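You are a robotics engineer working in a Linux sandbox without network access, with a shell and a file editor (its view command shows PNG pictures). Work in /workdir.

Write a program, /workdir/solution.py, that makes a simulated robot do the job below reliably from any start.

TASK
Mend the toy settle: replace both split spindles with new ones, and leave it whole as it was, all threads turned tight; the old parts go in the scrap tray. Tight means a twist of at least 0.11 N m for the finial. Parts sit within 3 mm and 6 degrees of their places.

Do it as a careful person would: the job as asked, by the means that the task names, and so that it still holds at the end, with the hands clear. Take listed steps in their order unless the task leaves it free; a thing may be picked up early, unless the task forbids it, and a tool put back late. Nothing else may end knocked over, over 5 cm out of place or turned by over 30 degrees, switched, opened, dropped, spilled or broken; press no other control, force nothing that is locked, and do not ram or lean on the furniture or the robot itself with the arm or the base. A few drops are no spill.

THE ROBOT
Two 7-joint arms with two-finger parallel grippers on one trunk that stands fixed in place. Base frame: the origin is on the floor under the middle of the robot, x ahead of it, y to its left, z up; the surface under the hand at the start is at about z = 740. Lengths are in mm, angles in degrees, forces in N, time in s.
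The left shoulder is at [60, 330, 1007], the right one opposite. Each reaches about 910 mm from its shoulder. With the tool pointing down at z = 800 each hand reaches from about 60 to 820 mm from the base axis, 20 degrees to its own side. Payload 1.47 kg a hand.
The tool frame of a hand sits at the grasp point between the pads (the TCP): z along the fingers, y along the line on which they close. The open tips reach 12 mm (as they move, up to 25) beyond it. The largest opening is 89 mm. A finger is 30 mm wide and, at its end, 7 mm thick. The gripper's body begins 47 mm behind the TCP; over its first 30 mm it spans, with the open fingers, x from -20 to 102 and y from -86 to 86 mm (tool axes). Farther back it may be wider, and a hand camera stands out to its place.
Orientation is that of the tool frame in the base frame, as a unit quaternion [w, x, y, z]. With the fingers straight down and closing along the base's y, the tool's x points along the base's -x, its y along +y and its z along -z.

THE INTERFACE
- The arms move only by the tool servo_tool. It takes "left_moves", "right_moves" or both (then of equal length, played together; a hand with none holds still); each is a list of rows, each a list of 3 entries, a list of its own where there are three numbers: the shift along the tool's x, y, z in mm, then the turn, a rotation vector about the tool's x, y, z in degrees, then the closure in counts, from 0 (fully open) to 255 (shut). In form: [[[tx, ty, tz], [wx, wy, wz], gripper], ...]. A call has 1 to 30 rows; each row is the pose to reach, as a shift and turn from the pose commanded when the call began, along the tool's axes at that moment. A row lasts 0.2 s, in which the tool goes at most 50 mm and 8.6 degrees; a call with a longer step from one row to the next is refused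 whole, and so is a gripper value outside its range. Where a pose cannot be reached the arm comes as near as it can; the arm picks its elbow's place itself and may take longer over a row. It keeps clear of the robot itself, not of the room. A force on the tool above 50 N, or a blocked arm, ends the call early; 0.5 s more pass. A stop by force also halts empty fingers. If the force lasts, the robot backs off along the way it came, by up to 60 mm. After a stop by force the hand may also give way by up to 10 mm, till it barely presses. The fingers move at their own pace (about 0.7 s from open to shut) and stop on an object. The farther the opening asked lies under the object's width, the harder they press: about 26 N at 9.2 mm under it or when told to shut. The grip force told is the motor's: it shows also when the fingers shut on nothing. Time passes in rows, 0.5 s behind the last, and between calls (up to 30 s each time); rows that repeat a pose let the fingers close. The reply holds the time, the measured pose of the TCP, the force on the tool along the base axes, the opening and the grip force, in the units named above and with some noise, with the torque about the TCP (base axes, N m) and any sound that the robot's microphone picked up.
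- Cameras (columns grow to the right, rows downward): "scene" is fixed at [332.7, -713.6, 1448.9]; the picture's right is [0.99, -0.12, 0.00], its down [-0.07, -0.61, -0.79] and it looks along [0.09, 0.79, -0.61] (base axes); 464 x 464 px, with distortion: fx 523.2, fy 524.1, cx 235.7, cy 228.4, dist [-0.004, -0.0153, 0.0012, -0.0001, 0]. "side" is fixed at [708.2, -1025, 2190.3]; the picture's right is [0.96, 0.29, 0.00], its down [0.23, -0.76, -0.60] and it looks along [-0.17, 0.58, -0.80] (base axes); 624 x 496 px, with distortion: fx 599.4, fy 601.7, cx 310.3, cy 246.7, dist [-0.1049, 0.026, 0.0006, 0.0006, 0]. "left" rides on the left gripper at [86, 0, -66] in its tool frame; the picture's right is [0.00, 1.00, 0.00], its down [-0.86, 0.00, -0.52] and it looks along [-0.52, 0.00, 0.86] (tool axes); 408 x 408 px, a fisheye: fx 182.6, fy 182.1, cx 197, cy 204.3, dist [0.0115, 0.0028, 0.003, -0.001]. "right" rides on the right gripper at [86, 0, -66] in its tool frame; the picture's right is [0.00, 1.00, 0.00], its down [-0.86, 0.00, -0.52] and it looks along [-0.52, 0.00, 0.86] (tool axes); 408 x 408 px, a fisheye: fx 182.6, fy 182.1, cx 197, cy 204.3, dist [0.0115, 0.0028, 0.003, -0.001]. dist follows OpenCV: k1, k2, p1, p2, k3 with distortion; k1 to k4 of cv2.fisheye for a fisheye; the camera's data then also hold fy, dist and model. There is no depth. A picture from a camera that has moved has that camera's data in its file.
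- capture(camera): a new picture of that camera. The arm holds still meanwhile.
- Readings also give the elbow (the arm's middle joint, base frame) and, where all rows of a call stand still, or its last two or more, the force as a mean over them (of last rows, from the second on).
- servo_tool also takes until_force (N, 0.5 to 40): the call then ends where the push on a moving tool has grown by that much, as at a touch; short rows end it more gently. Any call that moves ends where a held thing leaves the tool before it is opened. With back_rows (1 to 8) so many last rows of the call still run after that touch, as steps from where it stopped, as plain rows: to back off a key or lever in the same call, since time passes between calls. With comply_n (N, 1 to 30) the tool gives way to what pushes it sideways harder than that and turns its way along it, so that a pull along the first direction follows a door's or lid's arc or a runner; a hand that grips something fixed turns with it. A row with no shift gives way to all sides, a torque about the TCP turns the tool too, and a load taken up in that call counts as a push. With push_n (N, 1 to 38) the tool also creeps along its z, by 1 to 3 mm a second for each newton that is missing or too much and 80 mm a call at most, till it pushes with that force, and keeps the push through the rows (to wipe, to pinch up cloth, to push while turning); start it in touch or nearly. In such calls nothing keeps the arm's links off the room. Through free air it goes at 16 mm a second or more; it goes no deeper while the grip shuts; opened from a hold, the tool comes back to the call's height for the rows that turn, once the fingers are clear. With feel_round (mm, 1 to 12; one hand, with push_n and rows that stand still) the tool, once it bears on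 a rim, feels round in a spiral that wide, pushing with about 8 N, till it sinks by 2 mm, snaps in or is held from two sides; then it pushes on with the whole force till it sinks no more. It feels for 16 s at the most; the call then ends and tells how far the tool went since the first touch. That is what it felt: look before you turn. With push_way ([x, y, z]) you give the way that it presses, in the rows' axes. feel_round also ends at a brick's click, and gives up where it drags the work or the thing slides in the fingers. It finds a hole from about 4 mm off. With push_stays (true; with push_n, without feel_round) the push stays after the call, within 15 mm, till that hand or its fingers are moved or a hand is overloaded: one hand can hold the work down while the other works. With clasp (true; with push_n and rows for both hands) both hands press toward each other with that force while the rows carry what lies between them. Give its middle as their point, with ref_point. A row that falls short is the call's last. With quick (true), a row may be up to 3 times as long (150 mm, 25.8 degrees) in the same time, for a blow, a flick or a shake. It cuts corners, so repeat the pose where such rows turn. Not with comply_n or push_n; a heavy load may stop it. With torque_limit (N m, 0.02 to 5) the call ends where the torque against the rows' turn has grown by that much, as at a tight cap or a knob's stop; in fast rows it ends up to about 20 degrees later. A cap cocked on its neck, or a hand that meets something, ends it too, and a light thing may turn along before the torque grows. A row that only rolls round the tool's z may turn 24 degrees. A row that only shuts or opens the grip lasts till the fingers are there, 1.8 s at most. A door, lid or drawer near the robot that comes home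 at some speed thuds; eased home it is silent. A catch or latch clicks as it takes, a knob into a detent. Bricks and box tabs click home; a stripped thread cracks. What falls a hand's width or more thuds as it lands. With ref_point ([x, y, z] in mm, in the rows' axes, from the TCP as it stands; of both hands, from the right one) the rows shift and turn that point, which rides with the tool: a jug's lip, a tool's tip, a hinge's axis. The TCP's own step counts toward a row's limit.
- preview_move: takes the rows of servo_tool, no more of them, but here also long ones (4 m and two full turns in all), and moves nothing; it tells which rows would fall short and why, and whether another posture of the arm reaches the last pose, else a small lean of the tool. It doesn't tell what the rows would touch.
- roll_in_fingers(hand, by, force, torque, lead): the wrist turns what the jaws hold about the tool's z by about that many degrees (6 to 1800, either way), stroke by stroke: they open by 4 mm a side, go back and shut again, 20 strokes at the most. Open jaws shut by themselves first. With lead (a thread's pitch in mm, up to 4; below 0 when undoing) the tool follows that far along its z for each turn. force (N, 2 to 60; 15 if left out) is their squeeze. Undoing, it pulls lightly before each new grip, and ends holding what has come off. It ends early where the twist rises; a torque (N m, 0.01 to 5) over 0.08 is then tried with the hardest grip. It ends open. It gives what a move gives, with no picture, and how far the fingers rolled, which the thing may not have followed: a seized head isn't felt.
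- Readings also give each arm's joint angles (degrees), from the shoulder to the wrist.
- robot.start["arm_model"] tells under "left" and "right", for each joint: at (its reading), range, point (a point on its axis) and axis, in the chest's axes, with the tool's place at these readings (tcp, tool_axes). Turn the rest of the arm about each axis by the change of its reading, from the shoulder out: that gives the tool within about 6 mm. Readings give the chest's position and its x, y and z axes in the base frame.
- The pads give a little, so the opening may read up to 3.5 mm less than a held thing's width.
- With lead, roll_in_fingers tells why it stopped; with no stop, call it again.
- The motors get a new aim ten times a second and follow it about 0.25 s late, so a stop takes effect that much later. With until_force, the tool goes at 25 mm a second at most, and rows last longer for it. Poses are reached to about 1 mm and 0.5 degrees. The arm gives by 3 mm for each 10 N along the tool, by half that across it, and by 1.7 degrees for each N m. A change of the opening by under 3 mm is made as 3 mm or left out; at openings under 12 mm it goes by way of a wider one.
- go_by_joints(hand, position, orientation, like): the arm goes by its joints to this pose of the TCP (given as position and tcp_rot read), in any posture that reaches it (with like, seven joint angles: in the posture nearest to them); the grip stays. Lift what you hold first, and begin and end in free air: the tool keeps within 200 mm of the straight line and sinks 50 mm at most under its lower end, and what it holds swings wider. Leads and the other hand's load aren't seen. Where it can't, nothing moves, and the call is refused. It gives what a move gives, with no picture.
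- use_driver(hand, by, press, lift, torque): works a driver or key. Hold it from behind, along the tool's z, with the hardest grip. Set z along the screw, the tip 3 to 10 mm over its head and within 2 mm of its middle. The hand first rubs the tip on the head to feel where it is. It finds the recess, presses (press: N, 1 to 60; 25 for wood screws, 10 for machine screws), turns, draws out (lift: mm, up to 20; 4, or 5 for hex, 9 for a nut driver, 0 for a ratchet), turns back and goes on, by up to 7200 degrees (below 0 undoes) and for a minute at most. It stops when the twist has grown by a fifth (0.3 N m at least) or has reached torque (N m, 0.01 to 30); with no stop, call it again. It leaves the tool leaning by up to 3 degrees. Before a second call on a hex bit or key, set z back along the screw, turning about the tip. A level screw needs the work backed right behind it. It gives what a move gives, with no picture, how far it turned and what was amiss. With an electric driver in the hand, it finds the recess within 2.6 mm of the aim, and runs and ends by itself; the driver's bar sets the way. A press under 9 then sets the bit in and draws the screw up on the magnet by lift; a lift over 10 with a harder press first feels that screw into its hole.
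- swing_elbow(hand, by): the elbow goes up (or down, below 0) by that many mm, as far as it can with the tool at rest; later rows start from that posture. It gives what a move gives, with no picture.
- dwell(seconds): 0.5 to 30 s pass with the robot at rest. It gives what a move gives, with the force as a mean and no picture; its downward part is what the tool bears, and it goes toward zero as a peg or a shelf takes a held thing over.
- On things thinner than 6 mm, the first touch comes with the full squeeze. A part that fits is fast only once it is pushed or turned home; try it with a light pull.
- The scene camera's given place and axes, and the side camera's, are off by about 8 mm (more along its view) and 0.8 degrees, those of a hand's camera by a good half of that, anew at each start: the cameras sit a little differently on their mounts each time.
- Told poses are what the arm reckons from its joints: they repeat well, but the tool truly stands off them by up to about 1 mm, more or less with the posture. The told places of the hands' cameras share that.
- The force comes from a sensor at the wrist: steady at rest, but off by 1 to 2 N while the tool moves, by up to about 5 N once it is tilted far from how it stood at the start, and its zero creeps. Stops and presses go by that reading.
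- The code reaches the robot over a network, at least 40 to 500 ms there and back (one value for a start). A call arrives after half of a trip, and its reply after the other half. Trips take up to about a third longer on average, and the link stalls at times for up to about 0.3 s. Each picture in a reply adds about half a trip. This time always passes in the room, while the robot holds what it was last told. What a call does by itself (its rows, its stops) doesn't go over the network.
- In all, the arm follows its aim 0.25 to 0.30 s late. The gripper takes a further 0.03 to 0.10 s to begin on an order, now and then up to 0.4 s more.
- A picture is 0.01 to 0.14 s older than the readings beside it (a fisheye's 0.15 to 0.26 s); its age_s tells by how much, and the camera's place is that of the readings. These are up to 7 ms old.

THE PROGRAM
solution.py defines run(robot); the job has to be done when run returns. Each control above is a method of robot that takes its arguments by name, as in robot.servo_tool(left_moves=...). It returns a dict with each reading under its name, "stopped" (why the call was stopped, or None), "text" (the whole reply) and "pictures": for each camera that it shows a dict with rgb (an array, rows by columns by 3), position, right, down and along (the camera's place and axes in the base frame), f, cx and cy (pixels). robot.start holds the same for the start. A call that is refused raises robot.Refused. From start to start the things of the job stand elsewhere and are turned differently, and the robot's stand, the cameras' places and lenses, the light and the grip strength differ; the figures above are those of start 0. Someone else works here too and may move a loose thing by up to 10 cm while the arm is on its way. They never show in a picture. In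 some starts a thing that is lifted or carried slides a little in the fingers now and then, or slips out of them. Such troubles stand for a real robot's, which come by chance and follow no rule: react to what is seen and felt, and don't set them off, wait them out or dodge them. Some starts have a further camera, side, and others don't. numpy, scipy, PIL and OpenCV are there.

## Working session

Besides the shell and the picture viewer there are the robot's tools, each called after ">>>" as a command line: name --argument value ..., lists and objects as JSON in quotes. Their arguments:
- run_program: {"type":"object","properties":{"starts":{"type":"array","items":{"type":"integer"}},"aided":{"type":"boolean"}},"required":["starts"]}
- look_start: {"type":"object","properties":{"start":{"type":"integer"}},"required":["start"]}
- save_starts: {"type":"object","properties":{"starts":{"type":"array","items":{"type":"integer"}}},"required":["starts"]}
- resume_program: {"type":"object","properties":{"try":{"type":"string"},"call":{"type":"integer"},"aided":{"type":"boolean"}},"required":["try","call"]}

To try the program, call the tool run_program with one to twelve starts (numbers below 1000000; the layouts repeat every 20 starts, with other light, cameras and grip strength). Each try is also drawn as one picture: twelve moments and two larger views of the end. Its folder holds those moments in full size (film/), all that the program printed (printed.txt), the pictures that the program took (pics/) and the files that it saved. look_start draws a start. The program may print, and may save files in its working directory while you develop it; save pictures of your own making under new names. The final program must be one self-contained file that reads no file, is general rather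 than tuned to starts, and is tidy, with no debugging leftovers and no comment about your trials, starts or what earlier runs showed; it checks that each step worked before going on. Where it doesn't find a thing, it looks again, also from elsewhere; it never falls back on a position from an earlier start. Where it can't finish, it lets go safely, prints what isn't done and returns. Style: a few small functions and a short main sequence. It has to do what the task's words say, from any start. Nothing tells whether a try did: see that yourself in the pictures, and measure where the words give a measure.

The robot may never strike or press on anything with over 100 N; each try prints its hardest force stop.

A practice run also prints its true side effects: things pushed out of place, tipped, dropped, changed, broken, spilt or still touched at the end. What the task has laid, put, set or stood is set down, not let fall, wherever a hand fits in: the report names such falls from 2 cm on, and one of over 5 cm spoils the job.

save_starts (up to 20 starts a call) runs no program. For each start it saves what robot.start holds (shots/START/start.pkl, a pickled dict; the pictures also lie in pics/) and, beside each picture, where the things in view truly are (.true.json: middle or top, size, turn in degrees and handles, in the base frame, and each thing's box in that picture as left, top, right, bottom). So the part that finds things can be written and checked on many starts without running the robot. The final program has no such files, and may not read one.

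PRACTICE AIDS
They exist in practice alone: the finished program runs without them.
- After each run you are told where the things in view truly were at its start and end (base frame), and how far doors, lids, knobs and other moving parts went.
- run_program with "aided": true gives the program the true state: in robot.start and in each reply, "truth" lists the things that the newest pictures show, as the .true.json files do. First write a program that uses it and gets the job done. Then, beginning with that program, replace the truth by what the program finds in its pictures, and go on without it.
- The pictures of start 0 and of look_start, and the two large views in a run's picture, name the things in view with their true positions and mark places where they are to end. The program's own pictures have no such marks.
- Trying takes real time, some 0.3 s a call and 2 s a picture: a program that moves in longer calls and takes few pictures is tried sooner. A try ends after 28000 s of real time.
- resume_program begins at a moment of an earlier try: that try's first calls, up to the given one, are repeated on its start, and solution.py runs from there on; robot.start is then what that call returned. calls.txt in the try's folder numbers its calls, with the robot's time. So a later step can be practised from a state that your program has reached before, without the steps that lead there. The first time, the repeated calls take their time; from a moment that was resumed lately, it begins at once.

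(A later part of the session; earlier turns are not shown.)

>>> run_program --starts '[140,141,142,143,145,146,149,150,152,153,154,155]'

```text
start 140: the program ran to its end; ended at 866 s after 494 calls; force stops 0; side effects: none; picture: runs/033_start140/film.png
truly, at the start (base frame, mm): toy settle seat middle [410.0, 40.0, 841.0], turned -90.0 degrees; cream spindle middle [446.0, 112.0, 867.0], turned -90.0 degrees; cream spindle middle [490.0, 295.0, 805.0], turned -90.0 degrees; cream spindle middle [446.0, 40.0, 867.0], turned -90.0 degrees; cream spindle middle [446.0, 4.0, 867.0], turned -90.0 degrees; cream spindle middle [490.0, 245.0, 805.0], turned -90.0 degrees; crest rail middle [446.0, 40.0, 928.0], turned -90.0 degrees; finial middle [446.0, 148.0, 950.0], turned -90.0 degrees; finial middle [446.0, -68.0, 950.0], turned -90.0 degrees; split spindle middle [446.0, 76.0, 867.0], turned -90.0 degrees; split spindle middle [446.0, -32.0, 867.0], turned -90.0 degrees; scrap top [517.0, -221.0, 745.0], turned -75.0 degrees; stubby wax brush middle [315.0, -300.0, 783.0], turned -90.0 degrees
truly, at the end (base frame, mm): toy settle seat middle [410.0, 41.0, 841.0], turned -90.0 degrees; cream spindle middle [446.0, 114.0, 867.0], turned -89.0 degrees; cream spindle middle [447.0, -30.0, 867.0], turned -90.0 degrees; cream spindle middle [446.0, 42.0, 867.0], turned -90.0 degrees; cream spindle middle [447.0, 6.0, 867.0], turned -89.0 degrees; cream spindle middle [446.0, 78.0, 867.0], turned -90.0 degrees; crest rail middle [446.0, 41.0, 928.0], turned -90.0 degrees; finial middle [446.0, 150.0, 950.0], turned 2.0 degrees; finial middle [447.0, -66.0, 950.0], turned 28.0 degrees; split spindle middle [509.0, -202.0, 753.0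], turned -74.0 degrees; split spindle middle [518.0, -238.0, 753.0], turned -75.0 degrees; scrap top [517.0, -221.0, 745.0], turned -75.0 degrees; stubby wax brush middle [315.0, -300.0, 783.0], turned -90.0 degrees; brown wax pot middle [355.0, -360.0, 766.0], turned -90.0 degrees; spindle block middle [490.0, 270.0, 753.0], turned -90.0 degrees; white wax pot middle [355.0, -440.0, 766.0], turned -90.0 degrees
The settle is mended.

start 141: the program ran to its end; ended at 981 s after 483 calls; force stops 0; side effects: none; picture: runs/033_start141/film.png
truly, at the start (base frame, mm): toy settle seat middle [410.0, 40.0, 841.0], turned -90.0 degrees; cream spindle middle [446.0, 112.0, 867.0], turned -90.0 degrees; cream spindle middle [511.0, 286.0, 805.0], turned -84.0 degrees; cream spindle middle [446.0, 40.0, 867.0], turned -90.0 degrees; cream spindle middle [446.0, 4.0, 867.0], turned -90.0 degrees; cream spindle middle [516.0, 236.0, 805.0], turned -84.0 degrees; crest rail middle [446.0, 40.0, 928.0], turned -90.0 degrees; finial middle [446.0, 148.0, 950.0], turned -90.0 degrees; finial middle [446.0, -68.0, 950.0], turned -90.0 degrees; split spindle middle [446.0, 76.0, 867.0], turned -90.0 degrees; split spindle middle [446.0, -32.0, 867.0], turned -90.0 degrees; scrap top [517.0, -249.0, 745.0], turned -101.0 degrees; stubby wax brush middle [315.0, -300.0, 783.0], turned -90.0 degrees; brown wax pot middle [355.0, -360.0, 766.0], turned -90.0 degrees; spindle block middle [513.0, 261.0, 753.0], turned -84.0 degrees
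truly, at the end (base frame, mm): toy settle seat middle [410.0, 39.0, 841.0], turned -91.0 degrees; cream spindle middle [447.0, 110.0, 867.0], turned -91.0 degrees; cream spindle middle [445.0, -34.0, 867.0], turned -92.0 degrees; cream spindle middle [446.0, 38.0, 867.0], turned -91.0 degrees; cream spindle middle [446.0, 2.0, 867.0], turned -91.0 degrees; cream spindle middle [447.0, 74.0, 867.0], turned -90.0 degrees; crest rail middle [446.0, 38.0, 928.0], turned -91.0 degrees; finial middle [447.0, 146.0, 950.0], turned 16.0 degrees; finial middle [445.0, -70.0, 950.0], turned 22.0 degrees; split spindle middle [516.0, -234.0, 753.0], turned -102.0 degrees; split spindle middle [508.0, -271.0, 752.0], turned -102.0 degrees; scrap top [517.0, -249.0, 745.0], turned -101.0 degrees; stubby wax brush middle [315.0, -300.0, 783.0], turned -90.0 degrees; brown wax pot middle [355.0, -360.0, 766.0], turned -90.0 degrees; white wax pot middle [355.0, -440.0, 766.0], turned -90.0 degrees; spindle block middle [513.0, 261.0, 753.0], turned -84.0 degrees
The settle is mended.

start 142: the program ran to its end; ended at 842 s after 492 calls; force stops 0; side effects: none; picture: runs/033_start142/film.png
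truly, at the start (base frame, mm): toy settle seat middle [410.0, 40.0, 841.0], turned -90.0 degrees; cream spindle middle [446.0, 112.0, 867.0], turned -90.0 degrees; cream spindle middle [511.0, 289.0, 805.0], turned -88.0 degrees; cream spindle middle [446.0, 40.0, 867.0], turned -90.0 degrees; cream spindle middle [446.0, 4.0, 867.0], turned -90.0 degrees; cream spindle middle [513.0, 239.0, 805.0], turned -88.0 degrees; crest rail middle [446.0, 40.0, 928.0], turned -90.0 degrees; finial middle [446.0, 148.0, 950.0], turned -90.0 degrees; finial middle [446.0, -68.0, 950.0], turned -90.0 degrees; split spindle middle [446.0, 76.0, 867.0], turned -90.0 degrees; split spindle middle [446.0, -32.0, 867.0], turned -90.0 degrees; scrap top [540.0, -211.0, 745.0], turned -98.0 degrees
truly, at the end (base frame, mm): toy settle seat middle [411.0, 39.0, 841.0], turned -91.0 degrees; cream spindle middle [449.0, 110.0, 867.0], turned -91.0 degrees; cream spindle middle [445.0, -33.0, 867.0], turned -92.0 degrees; cream spindle middle [447.0, 39.0, 867.0], turned -91.0 degrees; cream spindle middle [446.0, 3.0, 867.0], turned -91.0 degrees; cream spindle middle [448.0, 75.0, 867.0], turned -92.0 degrees; crest rail middle [447.0, 39.0, 928.0], turned -91.0 degrees; finial middle [450.0, 147.0, 950.0], turned 16.0 degrees; finial middle [445.0, -69.0, 950.0], turned 21.0 degrees; split spindle middle [538.0, -199.0, 753.0], turned -99.0 degrees; split spindle middle [535.0, -229.0, 753.0], turned -99.0 degrees; scrap top [540.0, -211.0, 745.0], turned -98.0 degrees; stubby wax brush middle [315.0, -300.0, 783.0], turned -90.0 degrees; brown wax pot middle [355.0, -360.0, 766.0], turned -90.0 degrees; white wax pot middle [355.0, -440.0, 766.0], turned -90.0 degrees; spindle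 block middle [512.0, 264.0, 753.0], turned -88.0 degrees
The settle is mended.

start 143: the program ran to its end; ended at 837 s after 490 calls; force stops 0; side effects: none; picture: runs/033_start143/film.png
truly, at the start (base frame, mm): toy settle seat middle [410.0, 40.0, 841.0], turned -90.0 degrees; cream spindle middle [446.0, 112.0, 867.0], turned -90.0 degrees; cream spindle middle [523.0, 281.0, 805.0], turned -84.0 degrees; cream spindle middle [446.0, 40.0, 867.0], turned -90.0 degrees; cream spindle middle [446.0, 4.0, 867.0], turned -90.0 degrees; cream spindle middle [528.0, 232.0, 805.0], turned -84.0 degrees; crest rail middle [446.0, 40.0, 928.0], turned -90.0 degrees; finial middle [446.0, 148.0, 950.0], turned -90.0 degrees; finial middle [446.0, -68.0, 950.0], turned -90.0 degrees; split spindle middle [446.0, 76.0, 867.0], turned -90.0 degrees; split spindle middle [446.0, -32.0, 867.0], turned -90.0 degrees; scrap top [575.0, -246.0, 745.0], turned -70.0 degrees; stubby wax brush middle [315.0, -300.0, 783.0], turned -90.0 degrees
truly, at the end (base frame, mm): toy settle seat middle [410.0, 39.0, 841.0], turned -90.0 degrees; cream spindle middle [445.0, 111.0, 867.0], turned -90.0 degrees; cream spindle middle [446.0, -33.0, 867.0], turned -90.0 degrees; cream spindle middle [446.0, 40.0, 867.0], turned -90.0 degrees; cream spindle middle [446.0, 4.0, 867.0], turned -90.0 degrees; cream spindle middle [446.0, 75.0, 867.0], turned -90.0 degrees; crest rail middle [446.0, 39.0, 928.0], turned -90.0 degrees; finial middle [445.0, 147.0, 950.0], turned 28.0 degrees; finial middle [446.0, -69.0, 950.0], turned 21.0 degrees; split spindle middle [566.0, -232.0, 753.0], turned -70.0 degrees; split spindle middle [576.0, -259.0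, 753.0], turned -70.0 degrees; scrap top [575.0, -246.0, 745.0], turned -70.0 degrees; stubby wax brush middle [315.0, -300.0, 783.0], turned -90.0 degrees; brown wax pot middle [355.0, -360.0, 766.0], turned -90.0 degrees; white wax pot middle [355.0, -440.0, 766.0], turned -90.0 degrees; spindle block middle [525.0, 257.0, 753.0], turned -84.0 degrees
The settle is mended.

start 145: the program ran to its end; ended at 874 s after 506 calls; force stops 0; side effects: none; picture: runs/033_start145/film.png
truly, at the start (base frame, mm): toy settle seat middle [410.0, 40.0, 841.0], turned -90.0 degrees; cream spindle middle [446.0, 112.0, 867.0], turned -90.0 degrees; cream spindle middle [528.0, 280.0, 805.0], turned -93.0 degrees; cream spindle middle [446.0, 40.0, 867.0], turned -90.0 degrees; cream spindle middle [446.0, 4.0, 867.0], turned -90.0 degrees; cream spindle middle [525.0, 230.0, 805.0], turned -93.0 degrees; crest rail middle [446.0, 40.0, 928.0], turned -90.0 degrees; finial middle [446.0, 148.0, 950.0], turned -90.0 degrees; finial middle [446.0, -68.0, 950.0], turned -90.0 degrees; split spindle middle [446.0, 76.0, 867.0], turned -90.0 degrees; split spindle middle [446.0, -32.0, 867.0], turned -90.0 degrees; scrap top [491.0, -232.0, 745.0], turned -88.0 degrees; spindle block middle [527.0, 255.0, 753.0], turned -93.0 degrees; stubby wax brush middle [315.0, -300.0, 783.0], turned -90.0 degrees
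truly, at the end (base frame, mm): toy settle seat middle [411.0, 43.0, 841.0], turned -89.0 degrees; cream spindle middle [447.0, 115.0, 867.0], turned -89.0 degrees; cream spindle middle [448.0, -29.0, 867.0], turned -90.0 degrees; cream spindle middle [447.0, 43.0, 867.0], turned -89.0 degrees; cream spindle middle [448.0, 7.0, 867.0], turned -89.0 degrees; cream spindle middle [447.0, 79.0, 867.0], turned -89.0 degrees; crest rail middle [447.0, 43.0, 928.0], turned -89.0 degrees; finial middle [446.0, 151.0, 950.0], turned 15.0 degrees; finial middle [448.0, -65.0, 950.0], turned 28.0 degrees; split spindle middle [488.0, -216.0, 753.0], turned -88.0 degrees; split spindle middle [488.0, -247.0, 753.0], turned -88.0 degrees; scrap top [491.0, -232.0, 745.0], turned -88.0 degrees; stubby wax brush middle [315.0, -300.0, 783.0], turned -90.0 degrees; brown wax pot middle [355.0, -360.0, 766.0], turned -90.0 degrees; white wax pot middle [355.0, -440.0, 766.0], turned -90.0 degrees; spindle block middle [527.0, 255.0, 753.0], turned -93.0 degrees
The settle is mended.

start 146: the program ran to its end; ended at 1058 s after 531 calls; force stops 0; side effects: none; picture: runs/033_start146/film.png
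truly, at the start (base frame, mm): toy settle seat middle [410.0, 90.0, 841.0], turned -90.0 degrees; cream spindle middle [446.0, 162.0, 867.0], turned -90.0 degrees; cream spindle middle [497.0, 344.0, 805.0], turned -88.0 degrees; cream spindle middle [446.0, 90.0, 867.0], turned -90.0 degrees; cream spindle middle [446.0, 54.0, 867.0], turned -90.0 degrees; cream spindle middle [498.0, 294.0, 805.0], turned -88.0 degrees; crest rail middle [446.0, 90.0, 928.0], turned -90.0 degrees; finial middle [446.0, 198.0, 950.0], turned -90.0 degrees; finial middle [446.0, -18.0, 950.0], turned -90.0 degrees; split spindle middle [446.0, 126.0, 867.0], turned -90.0 degrees; split spindle middle [446.0, 18.0, 867.0], turned -90.0 degrees; scrap top [532.0, -157.0, 745.0], turned -77.0 degrees; stubby wax brush middle [315.0, -250.0, 783.0], turned -90.0 degrees
truly, at the end (base frame, mm): toy settle seat middle [410.0, 91.0, 841.0], turned -91.0 degrees; cream spindle middle [447.0, 162.0, 867.0], turned -90.0 degrees; cream spindle middle [445.0, 18.0, 867.0], turned -91.0 degrees; cream spindle middle [446.0, 90.0, 867.0], turned -91.0 degrees; cream spindle middle [446.0, 54.0, 867.0], turned -91.0 degrees; cream spindle middle [447.0, 127.0, 867.0], turned -91.0 degrees; crest rail middle [446.0, 90.0, 928.0], turned -90.0 degrees; finial middle [447.0, 198.0, 950.0], turned 9.0 degrees; finial middle [445.0, -18.0, 950.0], turned 19.0 degrees; split spindle middle [525.0, -144.0, 753.0], turned -78.0 degrees; split spindle middle [532.0, -173.0, 753.0], turned -77.0 degrees; scrap top [532.0, -157.0, 745.0], turned -77.0 degrees; stubby wax brush middle [315.0, -250.0, 783.0], turned -90.0 degrees; brown wax pot middle [355.0, -310.0, 766.0], turned -90.0 degrees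; white wax pot middle [355.0, -390.0, 766.0], turned -90.0 degrees; spindle block middle [498.0, 319.0, 753.0], turned -88.0 degrees
Setback: the finial does not take the thread.
The settle is mended.

start 149: the program ran to its end; ended at 896 s after 491 calls; force stops 0; side effects: none; picture: runs/033_start149/film.png
truly, at the start (base frame, mm): toy settle seat middle [410.0, 40.0, 841.0], turned -90.0 degrees; cream spindle middle [446.0, 112.0, 867.0], turned -90.0 degrees; cream spindle middle [490.0, 295.0, 805.0], turned -90.0 degrees; cream spindle middle [446.0, 40.0, 867.0], turned -90.0 degrees; cream spindle middle [446.0, 4.0, 867.0], turned -90.0 degrees; cream spindle middle [490.0, 245.0, 805.0], turned -90.0 degrees; crest rail middle [446.0, 40.0, 928.0], turned -90.0 degrees; finial middle [446.0, 148.0, 950.0], turned -90.0 degrees; finial middle [446.0, -68.0, 950.0], turned -90.0 degrees; split spindle middle [446.0, 76.0, 867.0], turned -90.0 degrees; split spindle middle [446.0, -32.0, 867.0], turned -90.0 degrees; scrap top [515.0, -221.0, 745.0], turned -94.0 degrees; spindle block middle [490.0, 270.0, 753.0], turned -90.0 degrees; stubby wax brush middle [315.0, -300.0, 783.0], turned -90.0 degrees
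truly, at the end (base frame, mm): toy settle seat middle [410.0, 41.0, 841.0], turned -90.0 degrees; cream spindle middle [446.0, 112.0, 867.0], turned -90.0 degrees; cream spindle middle [446.0, -32.0, 867.0], turned -90.0 degrees; cream spindle middle [445.0, 41.0, 867.0], turned -90.0 degrees; cream spindle middle [445.0, 5.0, 867.0], turned -90.0 degrees; cream spindle middle [446.0, 77.0, 867.0], turned -90.0 degrees; crest rail middle [446.0, 41.0, 928.0], turned -90.0 degrees; finial middle [446.0, 149.0, 950.0], turned 11.0 degrees; finial middle [445.0, -67.0, 950.0], turned 24.0 degrees; split spindle middle [512.0, -203.0, 753.0], turned -94.0 degrees; split spindle middle [510.0, -235.0, 753.0], turned -94.0 degrees; scrap top [515.0, -221.0, 745.0], turned -94.0 degrees; stubby wax brush middle [315.0, -300.0, 783.0], turned -90.0 degrees; brown wax pot middle [355.0, -360.0, 766.0], turned -90.0 degrees; spindle block middle [490.0, 270.0, 753.0], turned -90.0 degrees; white wax pot middle [355.0, -440.0, 766.0], turned -90.0 degrees
The settle is mended.

start 150: the program ran to its end; ended at 1230 s after 574 calls; force stops 0; side effects: none; picture: runs/033_start150/film.png
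truly, at the start (base frame, mm): toy settle seat middle [410.0, 40.0, 841.0], turned -90.0 degrees; cream spindle middle [446.0, 112.0, 867.0], turned -90.0 degrees; cream spindle middle [490.0, 295.0, 805.0], turned -90.0 degrees; cream spindle middle [446.0, 40.0, 867.0], turned -90.0 degrees; cream spindle middle [446.0, 4.0, 867.0], turned -90.0 degrees; cream spindle middle [490.0, 245.0, 805.0], turned -90.0 degrees; crest rail middle [446.0, 40.0, 928.0], turned -90.0 degrees; finial middle [446.0, 148.0, 950.0], turned -90.0 degrees; finial middle [446.0, -68.0, 950.0], turned -90.0 degrees; split spindle middle [446.0, 76.0, 867.0], turned -90.0 degrees; split spindle middle [446.0, -32.0, 867.0], turned -90.0 degrees; scrap top [498.0, -206.0, 745.0], turned -94.0 degrees; spindle block middle [490.0, 270.0, 753.0], turned -90.0 degrees
truly, at the end (base frame, mm): toy settle seat middle [410.0, 40.0, 841.0], turned -91.0 degrees; cream spindle middle [447.0, 112.0, 867.0], turned -91.0 degrees; cream spindle middle [446.0, -32.0, 867.0], turned -91.0 degrees; cream spindle middle [446.0, 40.0, 867.0], turned -91.0 degrees; cream spindle middle [446.0, 4.0, 867.0], turned -91.0 degrees; cream spindle middle [447.0, 76.0, 867.0], turned -91.0 degrees; crest rail middle [446.0, 40.0, 928.0], turned -91.0 degrees; finial middle [448.0, 148.0, 950.0], turned 22.0 degrees; finial middle [445.0, -68.0, 950.0], turned 19.0 degrees; split spindle middle [497.0, -190.0, 753.0], turned -94.0 degrees; split spindle middle [494.0, -220.0, 753.0], turned -93.0 degrees; scrap top [498.0, -206.0, 745.0], turned -94.0 degrees; stubby wax brush middle [315.0, -300.0, 783.0], turned -90.0 degrees; brown wax pot middle [355.0, -360.0, 766.0], turned -90.0 degrees; spindle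 block middle [490.0, 270.0, 753.0], turned -90.0 degrees; white wax pot middle [355.0, -440.0, 766.0], turned -90.0 degrees
Setback: the rail has moved.
Setback: the rail has been moved.
The settle is mended.

start 152: the program ran to its end; ended at 823 s after 482 calls; force stops 0; side effects: none; picture: runs/033_start152/film.png
truly, at the start (base frame, mm): toy settle seat middle [410.0, 40.0, 841.0], turned -90.0 degrees; cream spindle middle [446.0, 112.0, 867.0], turned -90.0 degrees; cream spindle middle [509.0, 296.0, 805.0], turned -95.0 degrees; cream spindle middle [446.0, 40.0, 867.0], turned -90.0 degrees; cream spindle middle [446.0, 4.0, 867.0], turned -90.0 degrees; cream spindle middle [505.0, 247.0, 805.0], turned -95.0 degrees; crest rail middle [446.0, 40.0, 928.0], turned -90.0 degrees; finial middle [446.0, 148.0, 950.0], turned -90.0 degrees; finial middle [446.0, -68.0, 950.0], turned -90.0 degrees; split spindle middle [446.0, 76.0, 867.0], turned -90.0 degrees; split spindle middle [446.0, -32.0, 867.0], turned -90.0 degrees; scrap top [519.0, -217.0, 745.0], turned -68.0 degrees; spindle block middle [507.0, 272.0, 753.0], turned -95.0 degrees
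truly, at the end (base frame, mm): toy settle seat middle [411.0, 41.0, 841.0], turned -90.0 degrees; cream spindle middle [447.0, 113.0, 867.0], turned -90.0 degrees; cream spindle middle [447.0, -32.0, 867.0], turned -91.0 degrees; cream spindle middle [447.0, 41.0, 867.0], turned -90.0 degrees; cream spindle middle [447.0, 5.0, 867.0], turned -90.0 degrees; cream spindle middle [447.0, 76.0, 867.0], turned -90.0 degrees; crest rail middle [447.0, 40.0, 928.0], turned -90.0 degrees; finial middle [448.0, 149.0, 950.0], turned 27.0 degrees; finial middle [446.0, -67.0, 950.0], turned 22.0 degrees; split spindle middle [509.0, -204.0, 753.0], turned -68.0 degrees; split spindle middle [524.0, -245.0, 753.0], turned -69.0 degrees; scrap top [519.0, -217.0, 745.0], turned -68.0 degrees; stubby wax brush middle [315.0, -300.0, 783.0], turned -90.0 degrees; brown wax pot middle [355.0, -360.0, 766.0], turned -90.0 degrees; spindle block middle [507.0, 272.0, 753.0], turned -95.0 degrees; white wax pot middle [355.0, -440.0, 766.0], turned -90.0 degrees
The settle is mended.

start 153: the program ran to its end; ended at 870 s after 481 calls; force stops 0; side effects: none; picture: runs/033_start153/film.png
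truly, at the start (base frame, mm): toy settle seat middle [410.0, 140.0, 841.0], turned -90.0 degrees; cream spindle middle [446.0, 212.0, 867.0], turned -90.0 degrees; cream spindle middle [530.0, 383.0, 805.0], turned -85.0 degrees; cream spindle middle [446.0, 140.0, 867.0], turned -90.0 degrees; cream spindle middle [446.0, 104.0, 867.0], turned -90.0 degrees; cream spindle middle [535.0, 334.0, 805.0], turned -85.0 degrees; crest rail middle [446.0, 140.0, 928.0], turned -90.0 degrees; finial middle [446.0, 248.0, 950.0], turned -90.0 degrees; finial middle [446.0, 32.0, 950.0], turned -90.0 degrees; split spindle middle [446.0, 176.0, 867.0], turned -90.0 degrees; split spindle middle [446.0, 68.0, 867.0], turned -90.0 degrees; scrap top [563.0, -140.0, 745.0], turned -101.0 degrees; stubby wax brush middle [315.0, -200.0, 783.0], turned -90.0 degrees; brown wax pot middle [355.0, -260.0, 766.0], turned -90.0 degrees; scrap tray middle [563.0, -140.0, 755.0], turned -101.0 degrees; wax pot lid middle [270.0, -260.0, 746.0], turned -90.0 degrees
truly, at the end (base frame, mm): toy settle seat middle [412.0, 139.0, 841.0], turned -90.0 degrees; cream spindle middle [448.0, 210.0, 867.0], turned -90.0 degrees; cream spindle middle [448.0, 66.0, 867.0], turned -91.0 degrees; cream spindle middle [448.0, 139.0, 867.0], turned -90.0 degrees; cream spindle middle [448.0, 103.0, 867.0], turned -90.0 degrees; cream spindle middle [448.0, 174.0, 867.0], turned -90.0 degrees; crest rail middle [448.0, 139.0, 928.0], turned -90.0 degrees; finial middle [448.0, 247.0, 950.0], turned 26.0 degrees; finial middle [447.0, 31.0, 950.0], turned 20.0 degrees; split spindle middle [562.0, -126.0, 753.0], turned -102.0 degrees; split spindle middle [555.0, -161.0, 752.0], turned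 -102.0 degrees; scrap top [563.0, -140.0, 745.0], turned -101.0 degrees; stubby wax brush middle [315.0, -200.0, 783.0], turned -90.0 degrees; brown wax pot middle [355.0, -260.0, 766.0], turned -90.0 degrees; white wax pot middle [355.0, -340.0, 766.0], turned -90.0 degrees; spindle block middle [532.0, 359.0, 753.0], turned -85.0 degrees
The settle is mended.

start 154: the program ran to its end; ended at 886 s after 488 calls; force stops 0; side effects: none; picture: runs/033_start154/film.png
truly, at the start (base frame, mm): toy settle seat middle [410.0, 40.0, 841.0], turned -90.0 degrees; cream spindle middle [446.0, 112.0, 867.0], turned -90.0 degrees; cream spindle middle [523.0, 272.0, 805.0], turned -86.0 degrees; cream spindle middle [446.0, 40.0, 867.0], turned -90.0 degrees; cream spindle middle [446.0, 4.0, 867.0], turned -90.0 degrees; cream spindle middle [526.0, 222.0, 805.0], turned -86.0 degrees; crest rail middle [446.0, 40.0, 928.0], turned -90.0 degrees; finial middle [446.0, 148.0, 950.0], turned -90.0 degrees; finial middle [446.0, -68.0, 950.0], turned -90.0 degrees; split spindle middle [446.0, 76.0, 867.0], turned -90.0 degrees; split spindle middle [446.0, -32.0, 867.0], turned -90.0 degrees; scrap top [516.0, -246.0, 745.0], turned -113.0 degrees; stubby wax brush middle [315.0, -300.0, 783.0], turned -90.0 degrees
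truly, at the end (base frame, mm): toy settle seat middle [410.0, 38.0, 841.0], turned -90.0 degrees; cream spindle middle [446.0, 110.0, 867.0], turned -90.0 degrees; cream spindle middle [446.0, -34.0, 867.0], turned -90.0 degrees; cream spindle middle [446.0, 39.0, 867.0], turned -90.0 degrees; cream spindle middle [446.0, 3.0, 867.0], turned -90.0 degrees; cream spindle middle [446.0, 74.0, 867.0], turned -90.0 degrees; crest rail middle [445.0, 38.0, 928.0], turned -90.0 degrees; finial middle [446.0, 147.0, 950.0], turned 26.0 degrees; finial middle [446.0, -69.0, 950.0], turned 19.0 degrees; split spindle middle [520.0, -233.0, 753.0], turned -114.0 degrees; split spindle middle [503.0, -265.0, 752.0], turned -114.0 degrees; scrap top [516.0, -246.0, 745.0], turned -113.0 degrees; stubby wax brush middle [315.0, -300.0, 783.0], turned -90.0 degrees; brown wax pot middle [355.0, -360.0, 766.0], turned -90.0 degrees; white wax pot middle [355.0, -440.0, 766.0], turned -90.0 degrees; spindle block middle [524.0, 247.0, 753.0], turned -86.0 degrees
The settle is mended.

start 155: the program ran to its end; ended at 899 s after 487 calls; force stops 0; side effects: none; picture: runs/033_start155/film.png
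truly, at the start (base frame, mm): toy settle seat middle [410.0, 40.0, 841.0], turned -90.0 degrees; cream spindle middle [446.0, 112.0, 867.0], turned -90.0 degrees; cream spindle middle [527.0, 268.0, 805.0], turned -84.0 degrees; cream spindle middle [446.0, 40.0, 867.0], turned -90.0 degrees; cream spindle middle [446.0, 4.0, 867.0], turned -90.0 degrees; cream spindle middle [532.0, 218.0, 805.0], turned -84.0 degrees; crest rail middle [446.0, 40.0, 928.0], turned -90.0 degrees; finial middle [446.0, 148.0, 950.0], turned -90.0 degrees; finial middle [446.0, -68.0, 950.0], turned -90.0 degrees; split spindle middle [446.0, 76.0, 867.0], turned -90.0 degrees; split spindle middle [446.0, -32.0, 867.0], turned -90.0 degrees; scrap top [523.0, -222.0, 745.0], turned -65.0 degrees; stubby wax brush middle [315.0, -300.0, 783.0], turned -90.0 degrees; scrap tray middle [523.0, -222.0, 755.0], turned -65.0 degrees; brown wax pot middle [355.0, -360.0, 766.0], turned -90.0 degrees; wax pot lid middle [270.0, -360.0, 746.0], turned -90.0 degrees
truly, at the end (base frame, mm): toy settle seat middle [410.0, 40.0, 841.0], turned -91.0 degrees; cream spindle middle [447.0, 111.0, 867.0], turned -91.0 degrees; cream spindle middle [445.0, -33.0, 867.0], turned -91.0 degrees; cream spindle middle [446.0, 39.0, 867.0], turned -91.0 degrees; cream spindle middle [446.0, 4.0, 867.0], turned -91.0 degrees; cream spindle middle [447.0, 75.0, 867.0], turned -92.0 degrees; crest rail middle [446.0, 39.0, 928.0], turned -91.0 degrees; finial middle [448.0, 147.0, 950.0], turned 27.0 degrees; finial middle [445.0, -69.0, 950.0], turned 24.0 degrees; split spindle middle [515.0, -211.0, 753.0], turned -66.0 degrees; split spindle middle [529.0, -243.0, 752.0], turned -67.0 degrees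; scrap top [523.0, -222.0, 745.0], turned -65.0 degrees; stubby wax brush middle [315.0, -300.0, 783.0], turned -90.0 degrees; brown wax pot middle [355.0, -360.0, 766.0], turned -90.0 degrees; white wax pot middle [355.0, -440.0, 766.0], turned -90.0 degrees; spindle block middle [529.0, 243.0, 753.0], turned -84.0 degrees
The settle is mended.
```

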